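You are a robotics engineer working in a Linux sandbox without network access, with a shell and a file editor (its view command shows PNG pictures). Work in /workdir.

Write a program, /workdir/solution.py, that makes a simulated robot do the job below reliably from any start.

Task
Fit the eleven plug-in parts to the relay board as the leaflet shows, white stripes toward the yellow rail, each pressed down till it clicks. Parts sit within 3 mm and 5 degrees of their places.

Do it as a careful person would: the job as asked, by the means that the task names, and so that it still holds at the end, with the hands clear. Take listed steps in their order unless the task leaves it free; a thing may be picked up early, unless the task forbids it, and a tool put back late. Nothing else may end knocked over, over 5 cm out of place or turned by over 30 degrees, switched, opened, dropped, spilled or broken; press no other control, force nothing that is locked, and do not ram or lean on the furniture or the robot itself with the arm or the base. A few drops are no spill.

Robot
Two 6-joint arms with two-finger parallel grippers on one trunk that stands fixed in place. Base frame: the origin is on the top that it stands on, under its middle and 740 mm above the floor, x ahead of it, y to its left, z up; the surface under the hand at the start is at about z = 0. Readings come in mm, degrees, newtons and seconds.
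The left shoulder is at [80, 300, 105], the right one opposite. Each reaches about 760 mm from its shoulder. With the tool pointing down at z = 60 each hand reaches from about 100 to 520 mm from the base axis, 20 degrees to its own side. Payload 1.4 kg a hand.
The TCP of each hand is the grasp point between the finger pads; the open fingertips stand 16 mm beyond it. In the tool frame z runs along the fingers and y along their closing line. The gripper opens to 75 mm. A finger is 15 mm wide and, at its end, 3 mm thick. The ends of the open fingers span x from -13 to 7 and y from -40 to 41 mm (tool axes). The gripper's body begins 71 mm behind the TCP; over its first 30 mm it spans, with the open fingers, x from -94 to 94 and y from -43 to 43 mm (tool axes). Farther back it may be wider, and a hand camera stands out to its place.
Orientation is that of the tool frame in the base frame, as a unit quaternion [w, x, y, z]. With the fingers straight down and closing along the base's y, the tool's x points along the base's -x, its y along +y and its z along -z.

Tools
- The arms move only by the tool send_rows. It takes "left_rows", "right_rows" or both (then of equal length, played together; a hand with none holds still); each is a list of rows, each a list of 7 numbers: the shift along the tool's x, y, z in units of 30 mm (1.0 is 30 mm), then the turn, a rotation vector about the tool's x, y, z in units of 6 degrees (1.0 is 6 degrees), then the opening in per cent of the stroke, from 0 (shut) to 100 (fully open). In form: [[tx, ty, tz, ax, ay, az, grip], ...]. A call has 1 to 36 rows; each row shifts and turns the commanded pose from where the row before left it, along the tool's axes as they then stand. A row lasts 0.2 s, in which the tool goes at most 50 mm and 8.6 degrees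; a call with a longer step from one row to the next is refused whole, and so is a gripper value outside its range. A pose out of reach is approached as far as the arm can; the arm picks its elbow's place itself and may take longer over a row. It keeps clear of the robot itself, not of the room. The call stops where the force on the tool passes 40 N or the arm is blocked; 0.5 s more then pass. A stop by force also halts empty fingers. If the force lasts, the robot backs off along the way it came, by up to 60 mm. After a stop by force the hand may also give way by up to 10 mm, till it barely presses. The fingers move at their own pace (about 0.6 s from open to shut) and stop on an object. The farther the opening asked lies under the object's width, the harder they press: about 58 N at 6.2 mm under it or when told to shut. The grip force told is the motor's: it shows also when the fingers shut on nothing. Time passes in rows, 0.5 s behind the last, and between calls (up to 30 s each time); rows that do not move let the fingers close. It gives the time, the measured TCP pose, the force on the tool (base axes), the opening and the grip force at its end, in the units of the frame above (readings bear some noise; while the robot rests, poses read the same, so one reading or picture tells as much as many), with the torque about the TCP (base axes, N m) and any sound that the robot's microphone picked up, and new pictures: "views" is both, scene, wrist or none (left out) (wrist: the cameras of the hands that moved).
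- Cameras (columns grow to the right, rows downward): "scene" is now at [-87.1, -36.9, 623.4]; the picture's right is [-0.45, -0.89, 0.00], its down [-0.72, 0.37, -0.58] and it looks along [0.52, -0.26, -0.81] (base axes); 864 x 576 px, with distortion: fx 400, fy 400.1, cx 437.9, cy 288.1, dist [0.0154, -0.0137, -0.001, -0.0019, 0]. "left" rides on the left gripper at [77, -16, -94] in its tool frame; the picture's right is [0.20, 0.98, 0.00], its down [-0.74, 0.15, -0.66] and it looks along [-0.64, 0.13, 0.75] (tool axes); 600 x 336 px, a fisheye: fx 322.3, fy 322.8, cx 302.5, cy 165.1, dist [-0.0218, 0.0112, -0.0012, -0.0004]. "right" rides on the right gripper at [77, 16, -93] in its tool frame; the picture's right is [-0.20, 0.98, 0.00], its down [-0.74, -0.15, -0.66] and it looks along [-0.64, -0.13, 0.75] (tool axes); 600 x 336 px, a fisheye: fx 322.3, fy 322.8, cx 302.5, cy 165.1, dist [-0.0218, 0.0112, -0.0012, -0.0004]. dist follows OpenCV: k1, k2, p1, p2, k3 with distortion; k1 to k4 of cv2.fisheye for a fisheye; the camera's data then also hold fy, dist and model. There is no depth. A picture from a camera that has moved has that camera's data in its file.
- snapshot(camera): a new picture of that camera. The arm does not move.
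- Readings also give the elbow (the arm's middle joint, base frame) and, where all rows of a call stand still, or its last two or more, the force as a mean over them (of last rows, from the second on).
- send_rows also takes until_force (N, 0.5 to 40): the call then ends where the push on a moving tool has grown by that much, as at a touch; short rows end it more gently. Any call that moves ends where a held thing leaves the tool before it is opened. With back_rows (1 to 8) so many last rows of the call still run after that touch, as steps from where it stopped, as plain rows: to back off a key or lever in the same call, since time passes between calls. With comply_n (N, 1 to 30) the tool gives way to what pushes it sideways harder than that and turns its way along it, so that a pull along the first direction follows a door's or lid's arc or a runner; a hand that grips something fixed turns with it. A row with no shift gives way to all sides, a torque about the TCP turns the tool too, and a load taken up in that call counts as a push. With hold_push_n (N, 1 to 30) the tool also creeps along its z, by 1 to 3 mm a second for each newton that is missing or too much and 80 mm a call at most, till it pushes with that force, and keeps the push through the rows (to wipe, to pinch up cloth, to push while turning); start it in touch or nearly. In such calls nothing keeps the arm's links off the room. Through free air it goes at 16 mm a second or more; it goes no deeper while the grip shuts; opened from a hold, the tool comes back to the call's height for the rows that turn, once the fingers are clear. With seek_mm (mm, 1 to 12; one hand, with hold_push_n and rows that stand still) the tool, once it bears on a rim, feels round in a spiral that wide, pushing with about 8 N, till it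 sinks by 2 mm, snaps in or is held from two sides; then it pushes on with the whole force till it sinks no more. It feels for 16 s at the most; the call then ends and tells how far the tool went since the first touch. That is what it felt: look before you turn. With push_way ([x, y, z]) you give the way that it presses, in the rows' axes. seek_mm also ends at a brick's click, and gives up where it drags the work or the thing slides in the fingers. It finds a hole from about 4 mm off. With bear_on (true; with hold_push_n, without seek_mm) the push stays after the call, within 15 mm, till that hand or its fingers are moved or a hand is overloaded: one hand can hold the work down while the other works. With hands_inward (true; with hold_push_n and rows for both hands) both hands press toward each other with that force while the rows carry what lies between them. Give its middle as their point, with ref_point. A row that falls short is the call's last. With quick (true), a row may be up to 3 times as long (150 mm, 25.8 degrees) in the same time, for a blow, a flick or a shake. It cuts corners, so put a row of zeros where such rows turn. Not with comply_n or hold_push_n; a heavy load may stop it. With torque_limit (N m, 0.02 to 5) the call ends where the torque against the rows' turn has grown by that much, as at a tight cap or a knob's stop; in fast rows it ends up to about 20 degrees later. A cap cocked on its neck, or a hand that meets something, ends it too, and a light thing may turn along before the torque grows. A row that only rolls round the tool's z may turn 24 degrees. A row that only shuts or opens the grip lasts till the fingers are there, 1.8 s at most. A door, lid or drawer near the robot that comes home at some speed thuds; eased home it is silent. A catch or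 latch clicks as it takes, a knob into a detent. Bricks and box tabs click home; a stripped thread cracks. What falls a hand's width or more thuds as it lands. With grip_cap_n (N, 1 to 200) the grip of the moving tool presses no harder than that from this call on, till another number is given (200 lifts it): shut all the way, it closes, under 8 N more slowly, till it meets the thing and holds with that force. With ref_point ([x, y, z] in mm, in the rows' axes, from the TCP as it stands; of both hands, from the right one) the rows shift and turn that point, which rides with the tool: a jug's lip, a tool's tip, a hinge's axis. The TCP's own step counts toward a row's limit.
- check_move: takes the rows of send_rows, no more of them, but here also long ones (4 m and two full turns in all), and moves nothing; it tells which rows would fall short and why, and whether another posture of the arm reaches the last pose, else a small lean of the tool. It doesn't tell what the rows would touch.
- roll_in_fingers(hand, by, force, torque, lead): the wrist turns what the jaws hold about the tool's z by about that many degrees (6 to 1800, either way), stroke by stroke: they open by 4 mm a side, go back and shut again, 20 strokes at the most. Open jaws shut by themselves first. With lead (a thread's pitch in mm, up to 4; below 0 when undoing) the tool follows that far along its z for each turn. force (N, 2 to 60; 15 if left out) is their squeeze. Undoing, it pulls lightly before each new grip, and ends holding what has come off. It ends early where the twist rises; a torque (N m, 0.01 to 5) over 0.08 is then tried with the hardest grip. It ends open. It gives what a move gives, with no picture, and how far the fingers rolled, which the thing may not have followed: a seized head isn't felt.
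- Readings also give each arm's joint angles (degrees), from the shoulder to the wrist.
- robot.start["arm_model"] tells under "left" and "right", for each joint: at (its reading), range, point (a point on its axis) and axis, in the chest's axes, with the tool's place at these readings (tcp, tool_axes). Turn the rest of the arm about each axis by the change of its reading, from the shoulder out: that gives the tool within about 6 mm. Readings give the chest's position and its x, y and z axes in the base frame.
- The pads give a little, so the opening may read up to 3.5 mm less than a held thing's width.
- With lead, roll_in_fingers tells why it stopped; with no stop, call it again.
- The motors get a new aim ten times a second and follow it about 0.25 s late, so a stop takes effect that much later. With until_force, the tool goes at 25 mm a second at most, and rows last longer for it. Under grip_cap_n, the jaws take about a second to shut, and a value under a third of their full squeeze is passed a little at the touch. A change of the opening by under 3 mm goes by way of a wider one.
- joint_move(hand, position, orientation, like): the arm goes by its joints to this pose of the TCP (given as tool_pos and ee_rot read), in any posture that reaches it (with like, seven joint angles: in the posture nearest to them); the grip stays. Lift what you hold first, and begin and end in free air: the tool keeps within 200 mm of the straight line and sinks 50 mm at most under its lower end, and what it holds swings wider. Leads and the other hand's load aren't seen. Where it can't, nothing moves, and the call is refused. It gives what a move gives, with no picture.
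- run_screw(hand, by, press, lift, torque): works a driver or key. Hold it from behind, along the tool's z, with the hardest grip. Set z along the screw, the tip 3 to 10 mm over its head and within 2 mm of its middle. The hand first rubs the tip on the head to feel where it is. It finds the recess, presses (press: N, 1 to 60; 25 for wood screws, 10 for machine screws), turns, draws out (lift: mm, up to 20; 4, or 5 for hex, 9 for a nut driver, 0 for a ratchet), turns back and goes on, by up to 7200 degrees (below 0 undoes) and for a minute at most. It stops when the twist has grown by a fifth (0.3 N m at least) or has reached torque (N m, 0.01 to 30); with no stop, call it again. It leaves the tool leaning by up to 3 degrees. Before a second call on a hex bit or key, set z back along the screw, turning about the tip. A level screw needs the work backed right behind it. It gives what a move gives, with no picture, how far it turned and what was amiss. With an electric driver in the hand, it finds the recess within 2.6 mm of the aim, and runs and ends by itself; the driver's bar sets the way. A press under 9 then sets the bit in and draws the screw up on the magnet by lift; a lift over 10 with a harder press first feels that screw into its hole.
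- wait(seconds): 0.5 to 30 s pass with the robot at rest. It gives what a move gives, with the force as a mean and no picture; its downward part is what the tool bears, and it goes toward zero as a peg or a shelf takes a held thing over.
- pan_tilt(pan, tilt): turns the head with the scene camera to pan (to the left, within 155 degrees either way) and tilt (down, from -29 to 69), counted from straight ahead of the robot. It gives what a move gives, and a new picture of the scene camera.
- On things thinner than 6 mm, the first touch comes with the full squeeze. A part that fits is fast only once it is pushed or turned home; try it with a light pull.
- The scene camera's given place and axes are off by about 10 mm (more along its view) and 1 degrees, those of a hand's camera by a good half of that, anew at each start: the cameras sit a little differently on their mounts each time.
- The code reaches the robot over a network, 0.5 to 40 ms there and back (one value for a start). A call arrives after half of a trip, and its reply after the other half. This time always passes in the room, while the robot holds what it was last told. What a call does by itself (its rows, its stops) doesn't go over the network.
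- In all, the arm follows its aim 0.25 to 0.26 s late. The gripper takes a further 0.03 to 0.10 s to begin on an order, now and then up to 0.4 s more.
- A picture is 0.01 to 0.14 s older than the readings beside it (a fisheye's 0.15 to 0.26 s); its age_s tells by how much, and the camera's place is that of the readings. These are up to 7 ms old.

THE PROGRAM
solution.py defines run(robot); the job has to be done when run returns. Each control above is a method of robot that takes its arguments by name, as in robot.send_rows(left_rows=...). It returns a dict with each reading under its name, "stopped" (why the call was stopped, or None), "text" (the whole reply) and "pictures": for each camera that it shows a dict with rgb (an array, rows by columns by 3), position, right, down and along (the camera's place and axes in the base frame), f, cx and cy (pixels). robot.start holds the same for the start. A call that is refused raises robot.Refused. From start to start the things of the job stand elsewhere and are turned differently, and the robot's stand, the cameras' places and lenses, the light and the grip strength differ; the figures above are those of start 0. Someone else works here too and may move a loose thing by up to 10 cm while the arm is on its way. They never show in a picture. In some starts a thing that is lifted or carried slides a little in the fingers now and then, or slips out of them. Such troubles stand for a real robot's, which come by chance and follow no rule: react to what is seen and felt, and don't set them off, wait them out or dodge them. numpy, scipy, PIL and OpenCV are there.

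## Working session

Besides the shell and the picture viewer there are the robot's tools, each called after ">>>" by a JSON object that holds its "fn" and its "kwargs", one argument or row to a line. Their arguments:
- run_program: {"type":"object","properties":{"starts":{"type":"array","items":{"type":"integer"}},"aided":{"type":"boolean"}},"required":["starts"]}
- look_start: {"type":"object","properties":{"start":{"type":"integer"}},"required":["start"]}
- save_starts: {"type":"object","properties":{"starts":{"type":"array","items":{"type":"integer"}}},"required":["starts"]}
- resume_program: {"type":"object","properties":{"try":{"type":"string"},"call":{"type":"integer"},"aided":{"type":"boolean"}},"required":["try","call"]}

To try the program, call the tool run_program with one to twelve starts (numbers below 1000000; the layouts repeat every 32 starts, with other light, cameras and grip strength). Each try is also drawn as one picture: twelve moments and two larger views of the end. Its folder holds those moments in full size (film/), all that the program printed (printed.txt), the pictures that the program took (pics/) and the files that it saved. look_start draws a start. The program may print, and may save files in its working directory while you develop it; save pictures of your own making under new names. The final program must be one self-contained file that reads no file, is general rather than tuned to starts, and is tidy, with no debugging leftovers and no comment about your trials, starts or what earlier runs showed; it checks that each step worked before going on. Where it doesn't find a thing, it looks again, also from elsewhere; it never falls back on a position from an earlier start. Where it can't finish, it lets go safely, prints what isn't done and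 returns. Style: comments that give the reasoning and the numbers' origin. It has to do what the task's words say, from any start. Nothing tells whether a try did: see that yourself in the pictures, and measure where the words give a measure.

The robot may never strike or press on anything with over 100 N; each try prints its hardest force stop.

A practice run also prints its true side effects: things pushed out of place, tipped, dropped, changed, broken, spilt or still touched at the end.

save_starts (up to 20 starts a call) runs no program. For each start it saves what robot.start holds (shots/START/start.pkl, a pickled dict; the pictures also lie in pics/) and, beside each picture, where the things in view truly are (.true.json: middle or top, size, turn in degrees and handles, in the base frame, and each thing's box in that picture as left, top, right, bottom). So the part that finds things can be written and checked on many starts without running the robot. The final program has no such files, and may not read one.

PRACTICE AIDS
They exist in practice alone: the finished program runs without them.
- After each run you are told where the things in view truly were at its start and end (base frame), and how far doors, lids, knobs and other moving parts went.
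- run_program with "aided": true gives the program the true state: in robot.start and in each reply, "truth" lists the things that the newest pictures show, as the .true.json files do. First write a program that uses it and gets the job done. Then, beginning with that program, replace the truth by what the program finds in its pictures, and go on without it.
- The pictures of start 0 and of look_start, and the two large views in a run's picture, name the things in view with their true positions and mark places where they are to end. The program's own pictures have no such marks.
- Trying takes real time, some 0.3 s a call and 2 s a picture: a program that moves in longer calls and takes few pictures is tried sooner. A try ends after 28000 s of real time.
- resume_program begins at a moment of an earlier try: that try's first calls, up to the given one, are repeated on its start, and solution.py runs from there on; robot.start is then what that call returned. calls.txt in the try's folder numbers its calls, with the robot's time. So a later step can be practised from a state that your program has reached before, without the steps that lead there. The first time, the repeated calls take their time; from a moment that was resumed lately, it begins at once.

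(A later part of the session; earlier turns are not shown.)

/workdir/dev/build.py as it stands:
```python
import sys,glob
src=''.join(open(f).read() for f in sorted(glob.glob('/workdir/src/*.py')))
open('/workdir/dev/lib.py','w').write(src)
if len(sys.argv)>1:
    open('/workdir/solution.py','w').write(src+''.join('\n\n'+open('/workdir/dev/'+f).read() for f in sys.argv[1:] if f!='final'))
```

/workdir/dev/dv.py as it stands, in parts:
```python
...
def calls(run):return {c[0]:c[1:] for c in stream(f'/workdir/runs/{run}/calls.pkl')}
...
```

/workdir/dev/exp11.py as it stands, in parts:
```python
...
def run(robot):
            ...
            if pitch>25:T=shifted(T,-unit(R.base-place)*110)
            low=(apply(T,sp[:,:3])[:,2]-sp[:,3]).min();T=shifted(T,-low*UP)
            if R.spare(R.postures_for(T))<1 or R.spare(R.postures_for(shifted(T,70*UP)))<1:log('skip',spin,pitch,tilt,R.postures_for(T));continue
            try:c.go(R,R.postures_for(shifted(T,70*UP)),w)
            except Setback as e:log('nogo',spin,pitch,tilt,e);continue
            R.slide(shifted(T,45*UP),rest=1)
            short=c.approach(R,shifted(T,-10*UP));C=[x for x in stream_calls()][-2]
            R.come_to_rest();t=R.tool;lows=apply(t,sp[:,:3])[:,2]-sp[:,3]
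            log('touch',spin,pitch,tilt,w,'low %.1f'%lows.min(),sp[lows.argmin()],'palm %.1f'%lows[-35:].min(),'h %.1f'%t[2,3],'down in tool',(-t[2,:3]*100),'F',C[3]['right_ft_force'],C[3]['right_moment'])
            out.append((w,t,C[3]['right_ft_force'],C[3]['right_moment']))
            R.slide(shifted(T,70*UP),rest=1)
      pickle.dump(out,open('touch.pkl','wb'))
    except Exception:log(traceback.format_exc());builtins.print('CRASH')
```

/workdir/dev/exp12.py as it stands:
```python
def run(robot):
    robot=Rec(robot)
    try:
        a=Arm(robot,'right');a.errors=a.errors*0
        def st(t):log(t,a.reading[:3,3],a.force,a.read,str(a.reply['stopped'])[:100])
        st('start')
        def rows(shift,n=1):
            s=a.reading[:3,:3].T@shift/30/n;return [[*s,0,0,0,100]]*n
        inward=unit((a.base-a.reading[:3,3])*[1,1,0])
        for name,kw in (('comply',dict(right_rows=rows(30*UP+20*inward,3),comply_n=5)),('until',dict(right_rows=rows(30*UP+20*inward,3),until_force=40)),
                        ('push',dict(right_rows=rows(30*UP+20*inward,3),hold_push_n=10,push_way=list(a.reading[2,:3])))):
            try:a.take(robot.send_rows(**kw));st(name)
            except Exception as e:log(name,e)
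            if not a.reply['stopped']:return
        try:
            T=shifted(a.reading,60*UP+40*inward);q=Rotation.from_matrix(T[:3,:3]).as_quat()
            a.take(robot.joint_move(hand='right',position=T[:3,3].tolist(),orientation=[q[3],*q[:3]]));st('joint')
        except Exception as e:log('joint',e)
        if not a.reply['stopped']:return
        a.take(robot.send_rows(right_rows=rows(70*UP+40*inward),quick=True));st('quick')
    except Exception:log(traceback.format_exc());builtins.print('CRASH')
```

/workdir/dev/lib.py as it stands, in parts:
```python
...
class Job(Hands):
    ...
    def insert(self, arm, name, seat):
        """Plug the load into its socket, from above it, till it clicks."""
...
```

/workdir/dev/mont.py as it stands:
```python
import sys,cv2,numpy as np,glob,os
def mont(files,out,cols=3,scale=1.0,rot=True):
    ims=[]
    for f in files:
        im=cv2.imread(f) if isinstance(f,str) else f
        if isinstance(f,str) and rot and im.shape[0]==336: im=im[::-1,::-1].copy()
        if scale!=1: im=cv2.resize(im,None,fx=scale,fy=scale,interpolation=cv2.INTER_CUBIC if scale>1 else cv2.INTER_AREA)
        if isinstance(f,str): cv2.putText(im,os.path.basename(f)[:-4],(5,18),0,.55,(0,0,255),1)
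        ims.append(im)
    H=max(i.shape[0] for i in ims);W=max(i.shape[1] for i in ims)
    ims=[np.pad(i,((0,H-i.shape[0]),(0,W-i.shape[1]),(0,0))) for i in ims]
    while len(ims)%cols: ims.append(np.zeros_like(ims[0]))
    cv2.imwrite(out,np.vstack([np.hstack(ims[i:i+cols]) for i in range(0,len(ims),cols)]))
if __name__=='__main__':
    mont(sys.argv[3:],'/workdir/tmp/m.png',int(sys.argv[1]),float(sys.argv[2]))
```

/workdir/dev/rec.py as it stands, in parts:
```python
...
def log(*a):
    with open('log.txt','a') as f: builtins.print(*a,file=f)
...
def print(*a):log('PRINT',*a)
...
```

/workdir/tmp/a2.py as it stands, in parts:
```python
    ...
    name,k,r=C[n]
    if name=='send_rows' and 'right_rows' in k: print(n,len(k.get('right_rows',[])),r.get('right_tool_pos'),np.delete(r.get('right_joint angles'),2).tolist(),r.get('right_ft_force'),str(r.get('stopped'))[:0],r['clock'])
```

```bash
cd /workdir; cat src/82_job.py
```

```text
# ------------------------------------------------------------------------------- the job

class Job(Hands):
    """Fits the parts one by one, in the leaflet's order."""

    def __init__(self, robot):
        super().__init__(robot)
        # Grasps that were tried to no avail, by kind: the arm, and the tool's pose.
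        self.failures = collections.defaultdict(list)
        self.false_spots = []

    def first_look(self):
        """Use the pictures of the start, while the arms still stand as they show them."""
        pictures = self.robot.start["pictures"]
        scene = self.develop(pictures["scene"])
        for hand, arm in self.arms.items():
            self.sight_fingers(self.develop(pictures[hand], arm))
        self.find_fixtures(scene)

    def prepare(self):
        """Find the fixtures, calibrate the arm that has the board, and spot the parts."""
        for heading in (0, -35, 35, -70, 70):
            if not self.leaflet:
                self.find_fixtures(self.overlook(400 * about_z(heading)[:, 0]))
        if not self.leaflet:
            raise Setback("the board or the leaflet is not to be seen")
        self.look_round()
        self.make_ready(self.fitter)
        self.board.doubt = 1.0
        for block in self.look_round():
            self.look_down(self.fitter, block.middle)

    def make_ready(self, arm):
        if arm not in self.calibrated:
            self.calibrate(arm, 7 if arm is self.fitter else 5)
            self.calibrated.add(arm)

    # ---- finding

    def known(self, kind):
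        """A part of this kind whose pose is known, after looking at the spots of its colour."""
        def remoteness(thing):
            seen_before = sum(np.linalg.norm(thing.middle - point) < 40 for point in self.false_spots)
            return np.linalg.norm(thing.middle - self.board.middle) + 1000 * seen_before

        for _ in range(8):
            parts = [part for part in self.parts if part.kind is kind]
            spots = [spot for spot in self.spots if spot.colour == kind.colour]
            if parts or not spots:
                break
            self.examine(min(spots, key=remoteness))
        return min(parts, key=remoteness, default=None)

    def examine(self, spot):
        """Inspect a spot with the nearer arm, and with the other if that leaves it unclear."""
        for arm in sorted(self.arms.values(), key=lambda arm: arm is not self.nearest_arm(spot.middle)):
            if np.linalg.norm(spot.middle - arm.base) < 800:
                self.make_ready(arm)
                part = self.inspect(spot, arm)
                if part:
                    return part
                if not self.seen_unclearly:
                    break
        self.false_spots.append(spot.middle)
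        self.forget_spots(spot.colour, spot.middle)
        return None

    def find(self, kind):
        """A part of this kind, or None. If none is known, look round with the head, and then with
        the hands at all that the head cannot see to be bare bench."""
        part = self.known(kind)
        if not part:
            self.look_round()
            part = self.known(kind)
        hidden = BENCH_GRID[self.on_bench(BENCH_GRID) & ~self.clear_now]
        while not part and len(hidden) > 12:
            crowd = [len(near) for near in KDTree(hidden).query_ball_point(hidden, 90)]
            point = hidden[np.argmax(crowd)]
            arm = self.nearest_arm(point)
            self.make_ready(arm)
            picture = self.look_down(arm, point)
            distances = np.linalg.norm(hidden - point, axis=1)
            looked_at = np.array([distance < 60 or distance < 130 and bool(picture and self.unhidden(picture, other + 12 * UP))
                                  for other, distance in zip(hidden, distances)])
            hidden, part = hidden[~looked_at], self.known(kind)
        return part

    # ---- bringing a part to its socket

    def seats(self, name, kind):
        seat = self.board.pose @ seat_of(name, kind)[0]
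        return np.array([seat] if kind.striped else [seat, seat @ pose(about_z(180))])

    def shunned(self, arm, kind, tools):
        """A cost for grasps that are like ones that have failed."""
        costs = np.zeros(len(tools))
        for hand, tool in self.failures[kind]:
            turned = np.abs(tools[:, :3, :3] - tool[:3, :3]).sum((1, 2))
            costs += (hand is arm) * 4 * np.exp(-turned / 1.5) * (np.linalg.norm(tools[:, :3, 3] - tool[:3, 3], axis=1) < 50)
        return costs

    def advance(self, name, part):
        """One step with a part: into its socket, or to where that is easier."""
        kind = part.kind
        for spot in [spot for spot in self.spots if np.linalg.norm(spot.middle - part.middle) < 75]:
            if spot in self.spots:
                self.examine(spot)
        if part not in self.parts:
            return
        plan = Plan(self, kind, self.seats(name, kind), [part])
        tools = part.pose @ plan.grasps.frames
        picks = plan.picks(part, lambda arm: self.shunned(arm, kind, tools) + (arm is not self.fitter))
        for _, arm, index in picks[:25]:
            if self.can_reach(arm, plan.rooms[arm], tools[index], plan.grasps.widths[index] + 6):
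                self.failures[kind].append((arm, tools[index]))
                self.pick(arm, part, plan.grasps.frames[index], plan.grasps.widths[index])
                return self.deliver(arm, name, plan, plan.grasps.seating[index])
        return self.shift_roughly(part, plan.rooms)

    def can_reach(self, arm, room, tool, opening):
        hover = way_out(room, tool, opening)
        if hover is not None and self.can_go(arm, arm.postures_for(hover), opening):
            self.make_ready(arm)
            return True
        return False

    def shift_roughly(self, part, rooms):
        """Fetch or drag a part that no proper grasp can take where it lies."""
        kind, options = part.kind, []
        for arm, room in rooms.items():
            found = rough_grasps(room, part)
            shunned = self.shunned(arm, kind, np.array([tool for _, tool, _ in found]).reshape(-1, 4, 4))
            options += [(cost + extra, arm, tool, width, None) for (cost, tool, width), extra in zip(found, shunned)]
            for rank, shift in enumerate(drag_shifts(room, part)[:12:3]):
                tools = np.array(drag_touches(room, part, shift)).reshape(-1, 4, 4)
                costs = 5 + rank / 2 + np.arange(len(tools)) / 40 + self.shunned(arm, kind, tools)
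                options += [(cost, arm, tool, 0.0, shift) for cost, tool in zip(costs, tools)]
        for _, arm, tool, width, shift in sorted(options, key=lambda option: option[0])[:150]:
            if self.can_reach(arm, rooms[arm], tool, width and width + 3):
                self.failures[kind].append((arm, tool))
                if shift is not None:
                    return self.drag(arm, part, tool, shift)
                self.pick(arm, part, inverse(part.pose) @ tool, width, rough=True)
                return self.put_aside(arm)
        self.lose(part)
        raise Setback(f"no way to get at the {kind.name}")

    def deliver(self, arm, name, plan, may_seat):
        load = arm.load
        self.look_at_load(arm)
        for is_seat, frame in plan.destinations(arm, load, may_seat):
            tool = frame @ inverse(load.in_tool)
            hover = shifted(tool, 32 * UP) if is_seat else way_out(plan.rooms[arm], tool, load.width, load)
            if hover is not None and self.can_go(arm, arm.postures_for(hover)):
                if not is_seat:
                    return self.set_down(arm, frame)
                self.go(arm, arm.postures_for(hover))
                return self.insert(arm, name, inverse(self.board.pose) @ frame)
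        raise Setback(f"the {load.kind.name} cannot go anywhere as it is held")

    # ---- plugging in

    def aim(self, arm, seat):
        """The tool's pose when the load is home, from one picture of both load and socket."""
        picture = self.look_at_load(arm)
        others = [*self.bodies([self.board]), arm.load.body(picture.tool)]
        fit = Fit([picture], BOARD, self.board.pose, stiffness(2.5, 0.8), (8, 5, 3, 2, 2), others,
                  pivot=apply(self.board.pose, seat[:3, 3]))
        target = (fit.pose if fit.share > 0.3 else self.board.pose) @ seat @ inverse(arm.load.in_tool)
        if hold_costs(self.room(arm), shifted(target, 2 * UP)[None], arm.load.width, 0.5)[0] == np.inf:
            raise Setback(f"the {arm.load.kind.name} cannot be seated as it now sits")
        return target

    def insert(self, arm, name, seat):
        """Plug the load into its socket, from above it, till it clicks."""
        load = arm.load
        arm.slide(shifted(self.aim(arm, seat), 19 * UP), rest=1)
        for _ in range(3):
            target = self.aim(arm, seat)
            arm.slide(shifted(target, 16 * UP), rest=1)
            arm.settle(shifted(target, 13 * UP), 1.0)
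            arm.slide(shifted(target, 9 * UP), 2, rest=1)
            if self.push_home(arm, target):
                break
            arm.slide(shifted(target, 20 * UP), 6, rest=1)
        else:
            self.leave(arm)
            raise Setback(f"the {load.kind.name} does not go into {name}")
        arm.load = None
        arm.send([], opening=load.width + 7, rest=1)
        self.leave(arm)
        self.fitted[name] = Thing(load.kind, load.kind.shape, self.board.pose @ seat, doubt=0.5)
        self.confirm(name, arm, [self.snap(arm)], popped="pop" in arm.sounds.rpartition("snap")[2])

    def push_home(self, arm, target):
        """Let the pins feel for their slots, then press harder and harder. True at the click."""
        pins, arm.sounds = arm.load.in_tool[:3, 3], ""
        start = shifted(target, 7 * UP)
        arm.bear([start], [-3 * UP], pins, rest=2)
        for sideways in (1.6, 2.4, 3.2):
            # Against the friction of pins and joints, 2.4 N move the part about 3 mm.
            angles = np.radians(np.arange(30, 361, 30))
            circle = np.c_[sideways * np.cos(angles), sideways * np.sin(angles), np.full(12, -3)]
            arm.bear([start] * 13, [*circle, -3 * UP], pins)
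            self.check_grip(arm)
            here = arm.tool
            for force in (7, 12, 17, 22, 27):
                if "snap" in arm.sounds:
                    break
                before = arm.tool[2, 3]
                arm.bear([shifted(here, (target[2, 3] + 1 - here[2, 3]) * UP)], [-force * UP], pins)
                # Pins that stand on the socket's floor are not forced.
                if force >= 12 and arm.tool[2, 3] > max(before - 1, target[2, 3] + 5):
                    break
            if "snap" in arm.sounds:
                return True
        return False

    # ---- checking

    def shows_seated(self, part, pictures):
        """Whether the pictures show a part in its seat, and its stripe on the right side."""
        bodies = self.bodies([part])
        crops = [Crop(picture, part.middle, part.kind.colour, bodies) for picture in pictures]
        right, wrong = (Guess(part.kind, part.pose @ pose(about_z(angle)), False, crops, bodies, stiffness(1.5, 0.7))
                        for angle in (0, 180))
        return (right.filled + 1.5 * right.fit.share > 1.0 and is_seated(right.pose, part)
                and (not part.kind.striped or right.merit > 0.97 * wrong.merit))

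    def confirm(self, name, arm, pictures, popped=False):
        """Make sure of a part that has clicked. If in doubt, it is inspected like a loose one; it
        counts as loose if it is then found elsewhere, is gone, or was heard to come out."""
        part = self.fitted[name]
        if not popped and self.shows_seated(part, pictures):
            return
        del self.fitted[name]
        try:
            found = self.inspect(Spot(part.kind.colour, part.middle, 500), arm)
        except Setback:
            found, self.seen_unclearly = None, True
        # A green part is hard to make out on the green board, so there the click is believed.
        unsure = not found and (self.seen_unclearly or part.kind.colour == "green")
        if popped or not (unsure or found and is_seated(found.pose, part)):
            raise Setback(f"the {part.kind.name} is not seated in {name}")
        self.parts = [other for other in self.parts if other is not found]
        self.forget_spots(part.kind.colour, part.middle)
        self.fitted[name] = part

    def review(self):
        """Look the whole board over from above."""
        arm = self.fitter
        pictures = [self.look_down(arm, apply(self.board.pose, (x, 0, PCB_TOP))) for x in (-60, 60)]
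        for name in list(self.fitted):
            with self.trying(name):
                self.confirm(name, arm, [picture for picture in pictures if picture])

    # ---- the whole

    @property
    def troubles(self):
        """A picture that shows nothing of use can leave a fit without data: a setback too."""
        return Setback, self.robot.Refused, ValueError, IndexError, cv2.error

    @contextlib.contextmanager
    def trying(self, what):
        """After a setback the hands are made free, and the job goes on."""
        try:
            yield
        except self.troubles as trouble:
            print(f"setback at {what}: {trouble}")
            self.free_hands()

    def free_hands(self):
        """Draw the hands out from between things and set down what they hold: on a bare place,
        or as a last resort straight below, so that nothing is ever dropped."""
        for arm, last_resort in itertools.product(self.arms.values(), (False, False, False, True)):
            try:
                self.check_grip(arm)
                spheres = arm.load and arm.load.spheres
                if not arm.parked and self.room(arm, travel=True).gaps(arm.posture[None], arm.width, spheres).min() < 0:
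                    self.leave(arm)
                if arm.load and last_resort:
                    height = apply(arm.tool, spheres[:, :3])[:, 2].min()
                    self.lose(self.lower_and_release(arm, shifted(arm.tool, -height * UP)))
                elif arm.load:
                    self.put_aside(arm)
            except self.troubles as trouble:
                print(f"setback at freeing the {arm.hand} hand: {trouble}")

    def fit(self, name, kind):
        """A part may have to be dragged, fetched, turned and handed over before it can go in."""
        for _ in range(10):
            with self.trying(name):
                part = self.find(kind)
                if not part:
                    print(f"no {kind.name} is to be found")
                    break
                self.advance(name, part)
            if name in self.fitted:
                self.failures[kind].clear()
                break

    def fit_all(self, step):
        """What fails is tried again after the rest of its step, which may have been in the way."""
        for name in 2 * list(step):
            if name not in self.fitted:
                self.fit(name, KINDS[step[name]])

    def assemble(self):
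        with self.trying("the first look"):
            self.first_look()
        for _ in range(3):
            with self.trying("getting ready"):
                self.prepare()
                break
        else:
            return
        for step in STEPS:
            self.fit_all(step)
        with self.trying("the last look"):
            self.review()
        self.fit_all(PARTS)

    def work(self):
        try:
            self.assemble()
            for arm in 2 * list(self.arms.values()):
                with self.trying("drawing back"):
                    if self.leaflet and not arm.parked:
                        self.park(arm)
        except Stuck as stuck:
            print(stuck)
            with contextlib.suppress(Stuck):
                self.free_hands()
        left = [f"{name} ({kind})" for name, kind in PARTS.items() if name not in self.fitted]
        print("not fitted: " + ", ".join(left) if left else "all eleven parts are fitted")


def is_seated(frame, part):
    """The task's limits: 3 mm and 5 degrees. A fuse fits either way round."""
    miss = inverse(part.pose) @ frame
    angle = min(angle_of(about_z(spin) @ miss[:3, :3]) for spin in ((0,) if part.kind.striped else (0, 180)))
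    return np.linalg.norm(apply(miss, part.shape.middle) - part.shape.middle) < 3 and angle < 5


def run(robot):
    Job(robot).work()
```

```bash
cd /workdir; cat dev/dv.py; cat dev/rec.py; cat dev/ed.py; cat tmp/c1.py
```

```text
import os,sys,pickle,json,glob,time
os.environ['OMP_NUM_THREADS']='1';os.environ['OPENBLAS_NUM_THREADS']='1'
sys.path.insert(0,'/workdir/dev');os.chdir('/workdir')
from lib import *
import lib
from mont import mont
np.set_printoptions(precision=2,suppress=True,linewidth=200)
def shot(s): return pickle.load(open(f'/workdir/shots/{s}/start.pkl','rb'))
def truth(s):
    seen={}
    for c in ['scene','right','left']:
        for th in json.load(open(f'/workdir/shots/{s}/pics/000_{c}.true.json'))['things']: seen.setdefault((th['name'],tuple(th['centre'])),th)
    return list(seen.values())
def show(P,pts=(),sc=2,crop=None,gamma=.8):
    im=P.rgb;o=np.zeros(2)
    if crop is not None:
        c,r=crop;o=np.round(c).astype(int)-r
        im=np.pad(im,((2*r,2*r),(2*r,2*r),(0,0)))[max(0,o[1]+2*r):max(0,o[1]+4*r),max(0,o[0]+2*r):max(0,o[0]+4*r)]
        if im.shape[:2]!=(2*r,2*r): im=np.zeros((2*r,2*r,3),np.float32)
    im=cv2.resize(im[:,:,::-1],None,fx=sc,fy=sc,interpolation=cv2.INTER_CUBIC)
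    im=np.clip((np.maximum(im,0)/255.)**gamma*255,0,255).astype(np.uint8)
    for uv,col in zip(pts,[(0,0,255),(255,0,255),(0,255,255),(255,255,0)]*9):
        for u in np.reshape(uv,(-1,2))-o:
            if np.abs(u).max()<5000:cv2.circle(im,(int((u[0]+.5)*sc*16-8),int((u[1]+.5)*sc*16-8)),12,col,-1,cv2.LINE_AA,4)
    return im
def outline(P,S,T,others=()):
    e=Edges(P,S,T,others);return P.project(apply(T,e.local))
def label(im,t,y=14): 
    cv2.putText(im,str(t),(3,y),0,.45,(0,0,0),3);cv2.putText(im,str(t),(3,y),0,.45,(255,255,255),1);return im
def rec(run): return pickle.load(open(f'/workdir/runs/{run}/rec.pkl','rb'))
def pic(d,tints=None):
    P=Picture.__new__(Picture);P.__dict__.update(d);P.fingers=[];P.weighed=False
    if P.camera!='scene':P.finger_shape=finger_shape(round(P.width,1));P.fingers=[(P.finger_shape,P.tool)]
    if tints:P.balance(tints[P.camera])
    return P
class Stub:
    def __init__(s,start):s.start=start;s.truth=None
def cell_of(D):
    c=Cell(Stub(D['start']))
    for h in c.arms:c.arms[h].errors=D['errors'][h].copy()
    c.survey.mounts={k:v.copy() for k,v in D['mounts'].items()};c.tints=D['tints']
    c.board=Thing('board',BOARD,D['board'],doubt=2);c.leaflet=Thing('l',LEAFLET,D['leaflet'],doubt=5);c.wall=D['wall']
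    return c
RUNS8=[f'008_start{s}' for s in(1,2,6,18,21,31)]
def part_views(runs=RUNS8):
    out=[]
    for run in runs:
        D=rec(run)
        for i,p in enumerate(D['pics']):
            if isinstance(p['tag'],tuple):
                P=pic(p,D['tints']);P.run=run;P.i=i;P.t=p['tag'][1];P.c=np.array(P.t['centre']);out.append(P)
    return out
NAME={'plug-in buzzer':'buzzer','three-way terminal block':'3-way terminal block','four-way terminal block':'4-way terminal block','six-way terminal block':'6-way terminal block'}
def kind_of(t):return KINDS[NAME.get(t['name'],t['name'])]
def kinds_like(k):return [q for q in KINDS.values() if q.colour==k.colour]
def wire(P,k,T):
    S=k.shape;pts=apply(T,S.edge_points);d=np.linalg.norm(pts-P.eye,axis=1)
    return P.project(pts[cast([(S,T)],P.eye,unit(pts-P.eye))[0]>d-.5])
def stream(path):
    f=open(path,'rb')
    while True:
        try:yield pickle.load(f)
        except EOFError:return
def calls(run):return {c[0]:c[1:] for c in stream(f'/workdir/runs/{run}/calls.pkl')}
def notes(run):return list(stream(f'/workdir/runs/{run}/notes.pkl'))
def P_(run,no):
    d=pickle.load(open(f'/workdir/runs/{run}/p/{no}.pkl','rb'));P=pic(d);P.balance(d['tint'] if d['tint'] is not None else log_chroma(BENCH_COLOUR));return P
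def shapeof(n):return {'kitting block':KITTING_BLOCK,'leaflet':LEAFLET,'board':BOARD}.get(n) or KINDS[n].shape
def load_state(path):
    class U(pickle.Unpickler):
        def persistent_load(s,i):return None if i[0]=='robot' else getattr(lib,i[1]) if i[0]=='g' else KINDS[i[1]] if i[0]=='kind' else KINDS[i[1]].shape
        def find_class(s,m,n):return ValueError if n=='Refused' else getattr(lib,n) if hasattr(lib,n) and not m.startswith(('numpy','collections','builtins')) else super().find_class(m,n)
    return U(open('/workdir/runs/'+path.replace('_','_start',1),'rb')).load()
# ---- dev harness
import pickle, time, traceback, builtins, os, io
np.set_printoptions(precision=1,suppress=True,linewidth=200)
def log(*a):
    with open('log.txt','a') as f: builtins.print(*a,file=f)
K57=np.array([1,1,1,57.3,57.3,57.3])
class Rec:
    def __init__(s,robot): s.r=robot;s.start=robot.start;s.Refused=robot.Refused;s.n=0;s.truth=robot.start.get('truth');s.clock=0;s.npic=0;s.verbose=False
    def __getattr__(s,n):
        f=getattr(s.r,n)
        def g(**k):
            r=f(**k);s.n+=1;s.clock=r.get('clock',s.clock)
            with open('calls.pkl','ab') as fh:pickle.dump((s.n,n,k,{q:v for q,v in r.items() if q not in('pictures','truth')}),fh)
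            if r.get('truth'):s.truth=r['truth']
            odd={q:v for q,v in r.items() if not q.startswith(('left','right','taken','stopped in','the right tool','the left tool','stops so','chest','head','clock','text','pictures','truth')) and v is not None}
            if odd and odd!={'heard':'snap'} and 'as much as was asked' not in str(odd):log('   !',s.n,{q:str(v)[15:95] if q=='stopped' else v for q,v in odd.items()})
            return r
        return g
_develop=Cell.develop
def develop(self,data,arm=None):
    p=_develop(self,data,arm);R=self.robot;R.npic+=1;p.no=R.npic;os.makedirs('p',exist_ok=True)
    d=dict(raw=p.raw,camera=p.camera,told=p.told,pose=p.pose,size=p.size,fisheye=p.fisheye,focal=p.focal,centre=p.centre,distortion=p.distortion,width=arm.width if arm else 0,
        tint=self.tints.get(p.camera),truth=R.truth,call=R.n,board=self.board and self.board.pose,by=[f.name for f in traceback.extract_stack()[-5:-1]],
        things=[(t.kind if isinstance(t.kind,str) else t.kind.name,t.pose) for t in (*self.kitting,*self.parts,*self.fitted.values(),*[self.leaflet]*bool(self.leaflet))],**{k:getattr(p,k) for k in('read','causes','tool') if hasattr(p,k)})
    pickle.dump(d,open(f'p/{p.no}.pkl','wb'));return p
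Cell.develop=develop
def note(p,*a):
    with open('notes.pkl','ab') as f:pickle.dump((p.no,p.pose,getattr(p,'tool',None),*a),f)
class Pk(pickle.Pickler):
    def persistent_id(s,o):
        if isinstance(o,Rec):return ('robot',)
        if isinstance(o,type) and globals().get(o.__name__) is o:return('g',o.__name__)
        if isinstance(o,Kind):return('kind',o.name)
        if isinstance(o,Shape):
            for n in('BOARD','LEAFLET','KITTING_BLOCK'):
                if globals()[n] is o:return('g',n)
            for k in KINDS.values():
                if k.shape is o:return('shape',k.name)
def checkpoint(cell,**extra):
    R=cell.robot;Pk(open(f'state{R.n}.pkl','wb')).dump((cell,extra))
def restore(robot,path):
    class U(pickle.Unpickler):
        def persistent_load(s,i):return robot if i[0]=='robot' else globals()[i[1]] if i[0]=='g' else KINDS[i[1]] if i[0]=='kind' else KINDS[i[1]].shape
    return U(open('/workdir/runs/'+path,'rb')).load()
def wrap(cls,name,after):
    old=getattr(cls,name)
    def new(self,*a,**k):
        try:r=old(self,*a,**k)
        except Setback as e:log(' X',self.robot.n,self.robot.npic,name,e,*GS[-1:]);raise
        after(self,r,*a,**k);return r
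    setattr(cls,name,new)
def near_truth(self,kind,p):
    ts=[t for t in self.robot.truth or [] if kind.name.split()[-1] in t['name'] and np.linalg.norm(p-t['centre'])<30]
    return min(ts,key=lambda t:np.linalg.norm(p-t['centre'])) if ts else None
FAM=[(335,-300,-90),(335,-200,-90),(449.1,-187.4,-45),(378.3,-187.4,-45),(378.3,-116.7,-45),(378.3,-258.1,-45)]
def gauge(self):
    f=min(FAM,key=lambda f:np.linalg.norm(self.board.pose[:2,3]-f[:2]));return self.board.pose@inverse(pose(about_z(f[2]),(*f[:2],0)))
def told(self,kind,T):
    T=inverse(gauge(self))@T;m=apply(T,kind.shape.middle);t=near_truth(self,kind,m)
    return f"{kind.name} {m} yaw {heading_of(T[:,0]):.0f} tilt {np.degrees(np.arccos(np.clip(T[2,2],-1,1))):.0f}"+(f" | true {t['name'][:9]} {t['centre']} {t['yaw']} {t['tilt']}" if t else '')
wrap(Cell,'calibrate',lambda s,r,a,n:log('calibrated',a.hand,r,'pic',s.robot.npic,np.round(s.survey.strains[-r:]),s.survey.stands[a.hand]*K57,a.errors[0]))
wrap(Inventory,'inspect',lambda s,r,sp,*a:log('inspect',s.robot.npic,sp.colour,sp.middle,'->',r and told(s,r.kind,r.pose)))
wrap(Hands,'recheck',lambda s,r,p,part:(log('  recheck',p.no,twist_between(part.pose,r,part.middle)*K57,GS[-1],told(s,part.kind,r)),note(p,'part',part.kind.name,r)))
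wrap(Hands,'approach',lambda s,r,a,t:r>0 and log('  approach',s.robot.n,'short %.1f'%r,(a.tool-t)[:3,3]))
wrap(Hands,'pick',lambda s,r,a,part,g,w,rough=False:log('  picked',s.robot.n,a.hand,'rough'*rough,'width %.1f of %.1f'%(a.width,w),apply(g,(0,0,16)),g[:3,2]))
wrap(Hands,'drag',lambda s,r,a,part,t,sh:log('  dragged',s.robot.n,a.hand,sh,t[:3,2],t[:3,0],a.read))
wrap(Hands,'put_aside',lambda s,r,a:log('  aside',s.robot.n,s.spots[-1].middle))
wrap(Hands,'set_down',lambda s,r,a,f:log('  set down',s.robot.n))
wrap(Inventory,'look_round',lambda s,r:log('look round',s.robot.npic,*['%s(%d,%d)'%(q.colour[:3],*q.middle[:2]) for q in s.spots],len(s.kitting),len(r)))
_ph=Job.push_home
def push_home(self,arm,target):
    tr=[];ob=Arm.bear
    def bear(a,T,F,*x,**k):
        r=ob(a,T,F,*x,**k);tr.append('%s%.0f:%.1f'%('o'*(len(F)>1),-F[-1][2],a.tool[2,3]-target[2,3])+('!' if 'snap' in a.reply.get('heard','') else ''));return r
    Arm.bear=bear
    try:r=_ph(self,arm,target)
    finally:Arm.bear=ob
    log('  push',self.robot.n,arm.load.kind.name,r,*tr,'end',twist_between(target,arm.tool,(target@arm.load.in_tool)[:3,3])*K57,'F',arm.force,'z',target[:3,2]);return r
Job.push_home=push_home
_fit=Job.fit
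def fit(self,name,kind):
    log('==',name,'call',self.robot.n,'pic',self.robot.npic,'t %.0f cpu %.0f'%(self.robot.clock,time.process_time()));checkpoint(self);_fit(self,name,kind)
Job.fit=fit
def print(*a):log('PRINT',*a)
_run=run
def run(robot):
    try:_run(Rec(robot))
    except Exception:log(traceback.format_exc());builtins.print('CRASH')
    log('== end cpu %.0f'%time.process_time())
_sl=Hands.sight_load
def sight_load(self,p,load):
    b=load.in_tool;r=_sl(self,p,load);log('  load',p.no,r,twist_between(b,load.in_tool,np.array([0,0,8.]))*K57,*GS[-2:]);note(p,'load',load.kind.name,p.tool@load.in_tool);return r
Hands.sight_load=sight_load
GS=[]
_Gi=Guess.__init__
def Gi(s,*a,**k):
    _Gi(s,*a,**k)
    if len(a)>5:GS.append('%.2f/%.2f/%.0f'%(s.filled,s.fit.share,s.merit))
Guess.__init__=Gi

_ss=Job.shows_seated
def shows_seated(self,part,ps):
    r=_ss(self,part,ps);log('  seated',ps[-1].no,part.kind.name,r,*GS[-2:]);return r
Job.shows_seated=shows_seated
_fh=Job.free_hands
def free_hands(self):
    import sys
    if sys.exc_info()[0] not in(None,Setback):log(traceback.format_exc())
    checkpoint(self);_fh(self)
Job.free_hands=free_hands
import re,glob
def rep(f,a,b,n=1):
    p=glob.glob(f'/workdir/src/{f}*.py')[0];s=open(p).read()
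    assert s.count(a)>=1,(f,'missing',a[:70])
    assert n==0 or s.count(a)==n,(f,s.count(a),a[:70])
    open(p,'w').write(s.replace(a,b))
def between(f,start,end,b):
    "replace from start up to (not including) end"
    p=glob.glob(f'/workdir/src/{f}*.py')[0];s=open(p).read()
    assert s.count(start)==1,(f,s.count(start),start)
    i=s.index(start);j=len(s) if end is None else s.index(end,i+len(start))
    open(p,'w').write(s[:i]+b+s[j:])
import sys;sys.path.insert(0,'/workdir/dev')
from dv import *
c=load_state('021_18/state1347.pkl');c=c[0] if isinstance(c,tuple) else c
k=KINDS['6-way terminal block'];part=[p for p in c.parts if p.kind is k][0];print(part.pose)
plan=Plan(c,k,c.seats('X2',k),[part]);G=plan.grasps
lean=np.degrees(np.arccos(-G.frames[:,2,2]))
for a in plan.rooms:
    here=plan.holding(a,part.pose[None])[0];on=plan.stops[2][a]
    print(a.hand,'here',np.isfinite(here).sum(),'seat',np.isfinite(plan.seating[a]).sum(),'onward',np.isfinite(on).sum())
    for i in np.flatnonzero(np.isfinite(here)):print('   ',G.frames[i][:3,2],G.frames[i][:3,0],apply(G.frames[i],(0,0,16)),G.widths[i],G.seating[i],here[i].round(1),on[i].round(1))
    print('seatable',sorted({(int(round(lean[i])),int(np.sign(G.frames[i][1,2])),int(np.sign(G.frames[i][2,0].round(2)))) for i in np.flatnonzero(np.isfinite(plan.seating[a])) if G.widths[i]>20}))
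fr,val,_=plan.stops
for w in k.lying[:5]:
    m=np.abs(fr[:,2,:3]-w[2]).sum(1)<.01;print(w[2],np.isfinite(val[m]).sum(),m.sum(),val[m].min().round(1))
print(c.bare_places())
```

```bash
cd /workdir; ls runs/021_start0 | head -30; sed -n 336,352p runs/021_start0/calls.txt | cut -c1-260
```

```text
calls.pkl
calls.txt
film
film.png
log.txt
notes.pkl
p
pics
printed.txt
solution.py
state1002.pkl
state1006.pkl
state1010.pkl
state1014.pkl
state1018.pkl
state1022.pkl
state1026.pkl
state1030.pkl
state1034.pkl
state1038.pkl
state1042.pkl
state1046.pkl
state1050.pkl
state1054.pkl
state1058.pkl
state1062.pkl
state1066.pkl
state1070.pkl
state1074.pkl
state1078.pkl
336 628.3 s send_rows
337 629.3 s send_rows
338 630.2 s send_rows
339 631.0 s send_rows
340 632.2 s send_rows
341 633.2 s send_rows
342 634.2 s wait
343 634.2 s snapshot
344 637.7 s send_rows
345 639.0 s send_rows
346 640.3 s send_rows
347 644.1 s send_rows
348 644.9 s send_rows
349 645.7 s send_rows
350 646.5 s send_rows
351 653.0 s send_rows
352 653.8 s send_rows
```

```bash
cd /workdir; export OMP_NUM_THREADS=1 OPENBLAS_NUM_THREADS=1; cat > tmp/c2.py <<'E'
import sys;sys.path.insert(0,'/workdir/dev')
from dv import *
C=calls('021_start0')
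for n in range(325,356):
    nm,k,r=C[n]
    rows=k.get('right_rows')
    print(n,nm,len(rows) if rows else '',{q:v for q,v in k.items() if 'rows' not in q},np.round(r.get('right_tool_pos',0),1),np.round(r.get('right_ft_force',0),0),r.get('stopped'),[ (q,v) for q,v in r.items() if 'reach' in q], r.get('heard',''))
print(C[346][2]['text'])
# all kinds of shortfall texts
import re,collections
cnt=collections.Counter()
for run in sorted(glob.glob('runs/0[12]*_start*/calls.pkl')):
    try: C=calls(run.split('/')[1])
    except Exception as e: continue
    for n,(nm,k,r) in C.items():
        for q,v in r.items():
            if 'reach' in q: cnt[re.sub(r'[\d.]+','#',q+' :: '+str(v))]+=1
for k,v in cnt.most_common(): print(v,k)
E
python3 tmp/c2.py 2>&1 | cut -c1-330
```

```text
325 send_rows 29 {} [ 317.8 -272.5   91.1] [0. 0. 0.] None [] 
326 wait  {'seconds': 0.5} [ 317.7 -272.4   91. ] [-0.  0.  1.] None [] 
327 snapshot  {'camera': 'right'} 0 0 None [] 
328 send_rows 2 {} [ 314.6 -273.1   74.7] [-0.  1. -2.] None [] 
329 wait  {'seconds': 0.5} [ 314.4 -272.5   74.5] [ 0. -1.  1.] None [] 
330 snapshot  {'camera': 'right'} 0 0 None [] 
331 send_rows 2 {} [ 315.8 -271.5   72.4] [ 0. -0.  1.] None [] 
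332 send_rows 2 {} [ 317.3 -270.7   72.3] [ 1. -0.  1.] None [] 
333 send_rows 2 {} [ 316.7 -270.9   71.5] [-1. -1.  0.] None [] 
334 send_rows 4 {} [ 315.8 -270.9   67. ] [-0. -1.  0.] None [] 
335 send_rows 3 {} [ 315.3 -271.9   63.5] [1. 1. 3.] None [] 
336 send_rows 14 {} [ 315.6 -271.9   62.6] [2. 1. 1.] None [] 
337 send_rows 2 {} [ 314.2 -271.9   57.6] [-1.  2.  9.] None [] 
338 send_rows 2 {} [ 312.  -271.1   54.6] [ 2.  0. 11.] None [] 
339 send_rows 2 {} [ 312.  -270.9   52.2] [ 4. -0.  9.] None [('right hand out of reach, approached as far as the arm can', "row 1 (row 1: the arm would meet the robot's body; short by 25.0 mm and 5.0 degrees)")] snap
340 send_rows 1 {} [ 294.9 -271.1   35.9] [-0. -1. 12.] None [] 
341 send_rows 4 {} [ 289.4 -273.    36.9] [2. 0. 3.] None [('right hand out of reach, approached as far as the arm can', "row 2 (row 2: the arm would meet the robot's body; short by 13.0 mm and 0.0 degrees)")] 
342 wait  {'seconds': 0.5} [ 289.5 -273.    36.9] [2. 1. 3.] None [] 
343 snapshot  {'camera': 'right'} 0 0 None [] 
344 send_rows 20 {} [ 287.8 -287.6   39.9] [-1. -2.  8.] None [('right hand out of reach, approached as far as the arm can', "row 2 (row 2: the arm would meet the robot's body; short by 6.0 mm and 6.0 degrees)")] 
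345 send_rows 20 {} [ 287.8 -287.6   39.9] [-1. -3.  8.] None [('right hand out of reach, approached as far as the arm can', "row 2 (row 2: the arm would meet the robot's body; short by 6.0 mm and 6.0 degrees)")] 
346 send_rows 20 {} [ 287.8 -287.6   39.9] [-1. -3.  8.] None [('right hand out of reach, approached as far as the arm can', "row 2 (row 2: the arm would meet the robot's body; short by 6.0 mm and 6.0 degrees)")] 
347 send_rows 4 {} [ 287.8 -287.6   39.9] [-1. -3.  8.] None [('right hand out of reach, approached as far as the arm can', "row 1 (row 1: the arm would meet the robot's body; short by 13.0 mm and 0.0 degrees)")] 
348 send_rows 4 {} [ 287.8 -287.6   39.9] [-0. -2.  8.] None [('right hand out of reach, approached as far as the arm can', "row 1 (row 1: the arm would meet the robot's body; short by 13.0 mm and 0.0 degrees)")] 
349 send_rows 4 {} [ 287.8 -287.6   39.9] [-1. -3.  9.] None [('right hand out of reach, approached as far as the arm can', "row 1 (row 1: the arm would meet the robot's body; short by 13.0 mm and 0.0 degrees)")] 
350 send_rows 4 {} [ 287.8 -287.6   39.9] [-1. -3.  8.] None [('right hand out of reach, approached as far as the arm can', "row 1 (row 1: the arm would meet the robot's body; short by 13.0 mm and 0.0 degrees)")] 
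351 send_rows 4 {} [ 287.8 -287.6   39.9] [-0. -4.  9.] None [('right hand out of reach, approached as far as the arm can', "row 1 (row 1: the arm would meet the robot's body; short by 13.0 mm and 0.0 degrees)")] 
352 send_rows 4 {} [ 287.8 -287.6   39.9] [ 0. -2.  7.] None [('right hand out of reach, approached as far as the arm can', "row 1 (row 1: the arm would meet the robot's body; short by 14.0 mm and 0.0 degrees)")] 
353 send_rows 4 {} [ 287.8 -287.6   39.9] [-1. -2.  8.] None [('right hand out of reach, approached as far as the arm can', "row 1 (row 1: the arm would meet the robot's body; short by 13.0 mm and 0.0 degrees)")] 
354 send_rows 4 {} [ 287.8 -287.6   39.9] [-0. -3.  8.] None [('right hand out of reach, approached as far as the arm can', "row 1 (row 1: the arm would meet the robot's body; short by 13.0 mm and 0.0 degrees)")] 
355 send_rows 4 {} [ 287.8 -287.6   39.9] [-1. -2.  8.] None [('right hand out of reach, approached as far as the arm can', "row 1 (row 1: the arm would meet the robot's body; short by 13.0 mm and 0.0 degrees)")] 
clock: 640.3
left_tool_pos: [336.3, 246.5, 663.4]
left_ee_rot: [0.874, 0.034, 0.478, -0.086]
left_ft_force: [0.6, -1.0, 0.2]
left_moment: [0.01, -0.04, -0.02]
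left_width: 74.8
left_gripper_force: 0.1
left_joint angles: [12.3, -20.3, 0.0, 64.5, 13.0, 92.3, 0.1]
left_elbow: [-9.1, 313.9, 351.1]
right_tool_pos: [287.8, -287.6, 39.9]
right_ee_rot: [0.369, -0.007, 0.928, -0.048]
right_ft_force: [-1.2, -2.9, 8.2]
right_moment: [0.25, -0.12, -0.04]
right_width: 74.4
right_gripper_force: 0.1
right_joint angles: [11.0, -38.6, 0.0, 157.6, 18.8, 102.2, 5.3]
right_elbow: [-82.3, -327.5, 313.0]
right hand out of reach, approached as far as the arm can: row 2 (row 2: the arm would meet the robot's body; short by 6.0 mm and 6.0 degrees)
right joints allow a turn about the tool's z of: [110.0, 0.0]
chest position: [-0.1, -0.2, 104.9]
chest axes: [[1.0, 0.0, 0.0001], [0.0, 1.0, -0.0001], [-0.0001, 0.0001, 1.0]]
head pan, tilt: [-65.9, 39.3]
1168 right hand out of reach, approached as far as the arm can :: row # (row #: the arm would meet the robot's body; short by # mm and # degrees)
18 right hand out of reach, approached as far as the arm can :: row # (row #: the arm would meet the other arm; short by # mm and # degrees)
3 left hand out of reach, approached as far as the arm can :: row # (row #: the arm would meet the robot's body; short by # mm and # degrees)
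1 right hand out of reach, approached as far as the arm can :: row # (row #: joint # at its end (# is at the shoulder); short by # mm and # degrees)
```

```bash
cd /workdir; export OMP_NUM_THREADS=1 OPENBLAS_NUM_THREADS=1; cat > tmp/c2.py <<'E'
import sys;sys.path.insert(0,'/workdir/dev')
from dv import *
C=calls('021_start0')
for n in (337,338,339,341,344,347):
    nm,k,r=C[n]
    rows=np.array(k.get('right_rows'))
    print(n,np.linalg.norm(rows[:3,:3],axis=1)*30,np.linalg.norm(rows[:3,3:6],axis=1)*6)
E
python3 tmp/c2.py; ls dev; cat > dev/exp22.py <<'E'
def run(robot):
    s=robot.start
    def show(t,r): log(t,np.round(r['right_tool_pos'],1),np.round(r['right_ee_rot'],3),np.round(r['right_ft_force'],1),np.round(r['right_joint angles'],1),r['stopped'],[(q,v) for q,v in r.items() if 'reach' in q],r['clock'])
    show('start',s)
    for dz in (0,15,30,60):
        try:
            r=robot.joint_move(hand='right',position=(np.array(s['right_tool_pos'])+[0,0,dz]).tolist(),orientation=list(s['right_ee_rot']),like=list(s['right_joint angles']))
            show('jm %d'%dz,r);log(r['text'][-400:])
        except robot.Refused as e: log('refused',dz,e)
E
python3 dev/build.py rec.py exp22.py
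```

```text
337 [33.25  0.  ] [6.1 0. ]
338 [35.21  0.  ] [7.34 0.  ]
339 [34.75  0.  ] [7.35 0.  ]
341 [13.25 13.28 13.3 ] [0.01 0.01 0.01]
344 [0.07 6.04 6.57] [0.01 5.65 5.79]
347 [13.27 13.29 13.31] [0.01 0.01 0.  ]
ba2.py
ba_board.py
ba_fing.py
ba_parts.py
base0.py
bench_locate.py
build.py
cases.py
ds.py
dv.py
ed.py
eng0.py
exp1.py
exp10.py
exp11.py
exp12.py
exp2.py
exp3.py
exp4.py
exp5.py
exp6.py
exp7.py
exp8.py
exp9.py
fake.py
kfit.py
lag.py
lib.py
lib_old.py
mont.py
plans.py
rec.py
replay8.py
see.py
sfit.py
sights.py
smoke.py
```

>>> {"fn": "resume_program", "kwargs": {
  "try": "021_start0",
  "call": 346,
  "aided": true
}}

```text
start 0: the program ran to its end; ended at 644 s after 4 calls; force stops 0; side effects: none; picture: runs/022_start0/film.png
truly, at the start (base frame, mm): blue relay middle [231.0, -101.0, 19.0], turned 160.0 degrees; orange relay middle [473.0, -132.0, 19.0], turned -178.0 degrees; orange relay middle [359.0, 140.0, 19.0], turned -80.0 degrees; blue relay middle [538.0, -545.0, 19.0], turned -112.0 degrees; red fuse middle [211.0, -27.0, 5.0], turned -118.0 degrees; yellow fuse middle [386.0, -443.0, 9.0], turned 86.0 degrees; processor module middle [465.0, -698.0, 13.0], turned -38.0 degrees; plug-in buzzer middle [463.0, -197.0, 16.0], turned 47.0 degrees; three-way terminal block middle [344.0, -440.0, 17.0], turned -149.0 degrees; six-way terminal block middle [329.0, -723.0, 13.0], turned -167.0 degrees; four-way terminal block middle [130.0, 91.0, 13.0], turned -64.0 degrees; kitting block middle [325.0, -570.0, 6.0], turned -90.0 degrees; kitting block middle [325.0, -30.0, 6.0], turned -90.0 degrees
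truly, at the end (base frame, mm): blue relay middle [231.0, -101.0, 19.0], turned 160.0 degrees; orange relay middle [473.0, -132.0, 19.0], turned -178.0 degrees; orange relay middle [359.0, 140.0, 19.0], turned -80.0 degrees; blue relay middle [538.0, -545.0, 19.0], turned -112.0 degrees; red fuse middle [329.0, -216.0, 40.0], turned 90.0 degrees; yellow fuse middle [329.0, -272.0, 40.0], turned 90.0 degrees; processor module middle [329.0, -336.0, 39.0], turned -91.0 degrees; plug-in buzzer middle [323.0, -398.0, 41.0], turned -90.0 degrees; three-way terminal block middle [344.0, -440.0, 17.0], turned -149.0 degrees; six-way terminal block middle [329.0, -723.0, 13.0], turned -167.0 degrees; kitting block middle [325.0, -30.0, 6.0], turned -90.0 degrees; kitting block middle [325.0, -570.0, 6.0], turned -90.0 degrees; leaflet middle [612.0, -246.0, 133.0], turned -89.0 degrees
```

```bash
cd /workdir; cat runs/022_start0/log.txt | cut -c1-300
```

```text
start [ 287.7 -287.5   40.1] [ 0.4 -0.   0.9 -0. ] [-1.7 -2.4  7.5] [ 11.  -38.6   0.  157.6  18.8 102.2   5.3] None [('right hand out of reach, approached as far as the arm can', "row 2 (row 2: the arm would meet the robot's body; short by 6.0 mm and 6.0 degrees)")] 640.3
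jm 0 [ 289.6 -289.4   43.6] [ 0.4 -0.   0.9 -0.1] [-3.9 -1.8  4.7] [ 10.9 -39.1   0.  157.4  18.6 102.8   5.3] None [] 641.1
4, 43.6]
right_ee_rot: [0.376, -0.004, 0.925, -0.051]
right_ft_force: [-3.9, -1.8, 4.7]
right_moment: [0.2, -0.05, 0.16]
right_width: 75.0
right_gripper_force: 0.1
right_joint angles: [10.9, -39.1, 0.0, 157.4, 18.6, 102.8, 5.3]
right_elbow: [-85.1, -330.8, 309.6]
chest position: [-0.1, -0.2, 104.9]
chest axes: [[1.0, 0.0, 0.0001], [0.0, 1.0, 0.0], [-0.0001, 0.0, 1.0]]
head pan, tilt: [-65.9, 39.3]
jm 15 [ 287.7 -288.5   52.8] [ 0.4 -0.   0.9 -0.1] [-0.7 -0.2 -2.1] [ 11.  -39.4   0.  154.7  22.7 102.5   5.4] None [] 641.9
 -288.5, 52.8]
right_ee_rot: [0.367, -0.006, 0.929, -0.05]
right_ft_force: [-0.7, -0.2, -2.1]
right_moment: [0.01, -0.04, 0.06]
right_width: 75.1
right_gripper_force: 0.1
right_joint angles: [11.0, -39.4, 0.0, 154.7, 22.7, 102.5, 5.4]
right_elbow: [-84.8, -324.9, 308.6]
chest position: [-0.1, -0.2, 104.9]
chest axes: [[1.0, 0.0, 0.0], [0.0, 1.0, 0.0], [0.0, 0.0, 1.0]]
head pan, tilt: [-65.9, 39.3]
jm 30 [ 287.2 -288.1   68.4] [ 0.4 -0.   0.9 -0. ] [-0.2 -0.9 -2.7] [ 11.  -40.5   0.  151.5  26.9 102.4   5.5] None [] 642.7
288.1, 68.4]
right_ee_rot: [0.368, -0.006, 0.928, -0.048]
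right_ft_force: [-0.2, -0.9, -2.7]
right_moment: [-0.02, -0.03, 0.02]
right_width: 75.1
right_gripper_force: 0.0
right_joint angles: [11.0, -40.5, 0.0, 151.5, 26.9, 102.4, 5.5]
right_elbow: [-90.3, -328.2, 305.9]
chest position: [-0.1, -0.2, 104.9]
chest axes: [[1.0, 0.0, 0.0], [0.0, 1.0, 0.0], [0.0, 0.0, 1.0]]
head pan, tilt: [-65.9, 39.3]
jm 60 [ 288.3 -287.9   97.5] [ 0.4 -0.   0.9 -0. ] [-0.2 -0.5 -1.1] [ 10.9 -40.8   0.  145.   33.7 102.3   5.4] None [] 643.5
-287.9, 97.5]
right_ee_rot: [0.368, -0.006, 0.928, -0.048]
right_ft_force: [-0.2, -0.5, -1.1]
right_moment: [0.01, -0.02, 0.03]
right_width: 75.1
right_gripper_force: 0.0
right_joint angles: [10.9, -40.8, 0.0, 145.0, 33.7, 102.3, 5.4]
right_elbow: [-91.3, -329.6, 303.2]
chest position: [-0.1, -0.2, 104.9]
chest axes: [[1.0, 0.0, 0.0], [0.0, 1.0, 0.0], [0.0, 0.0, 1.0]]
head pan, tilt: [-65.9, 39.3]
```

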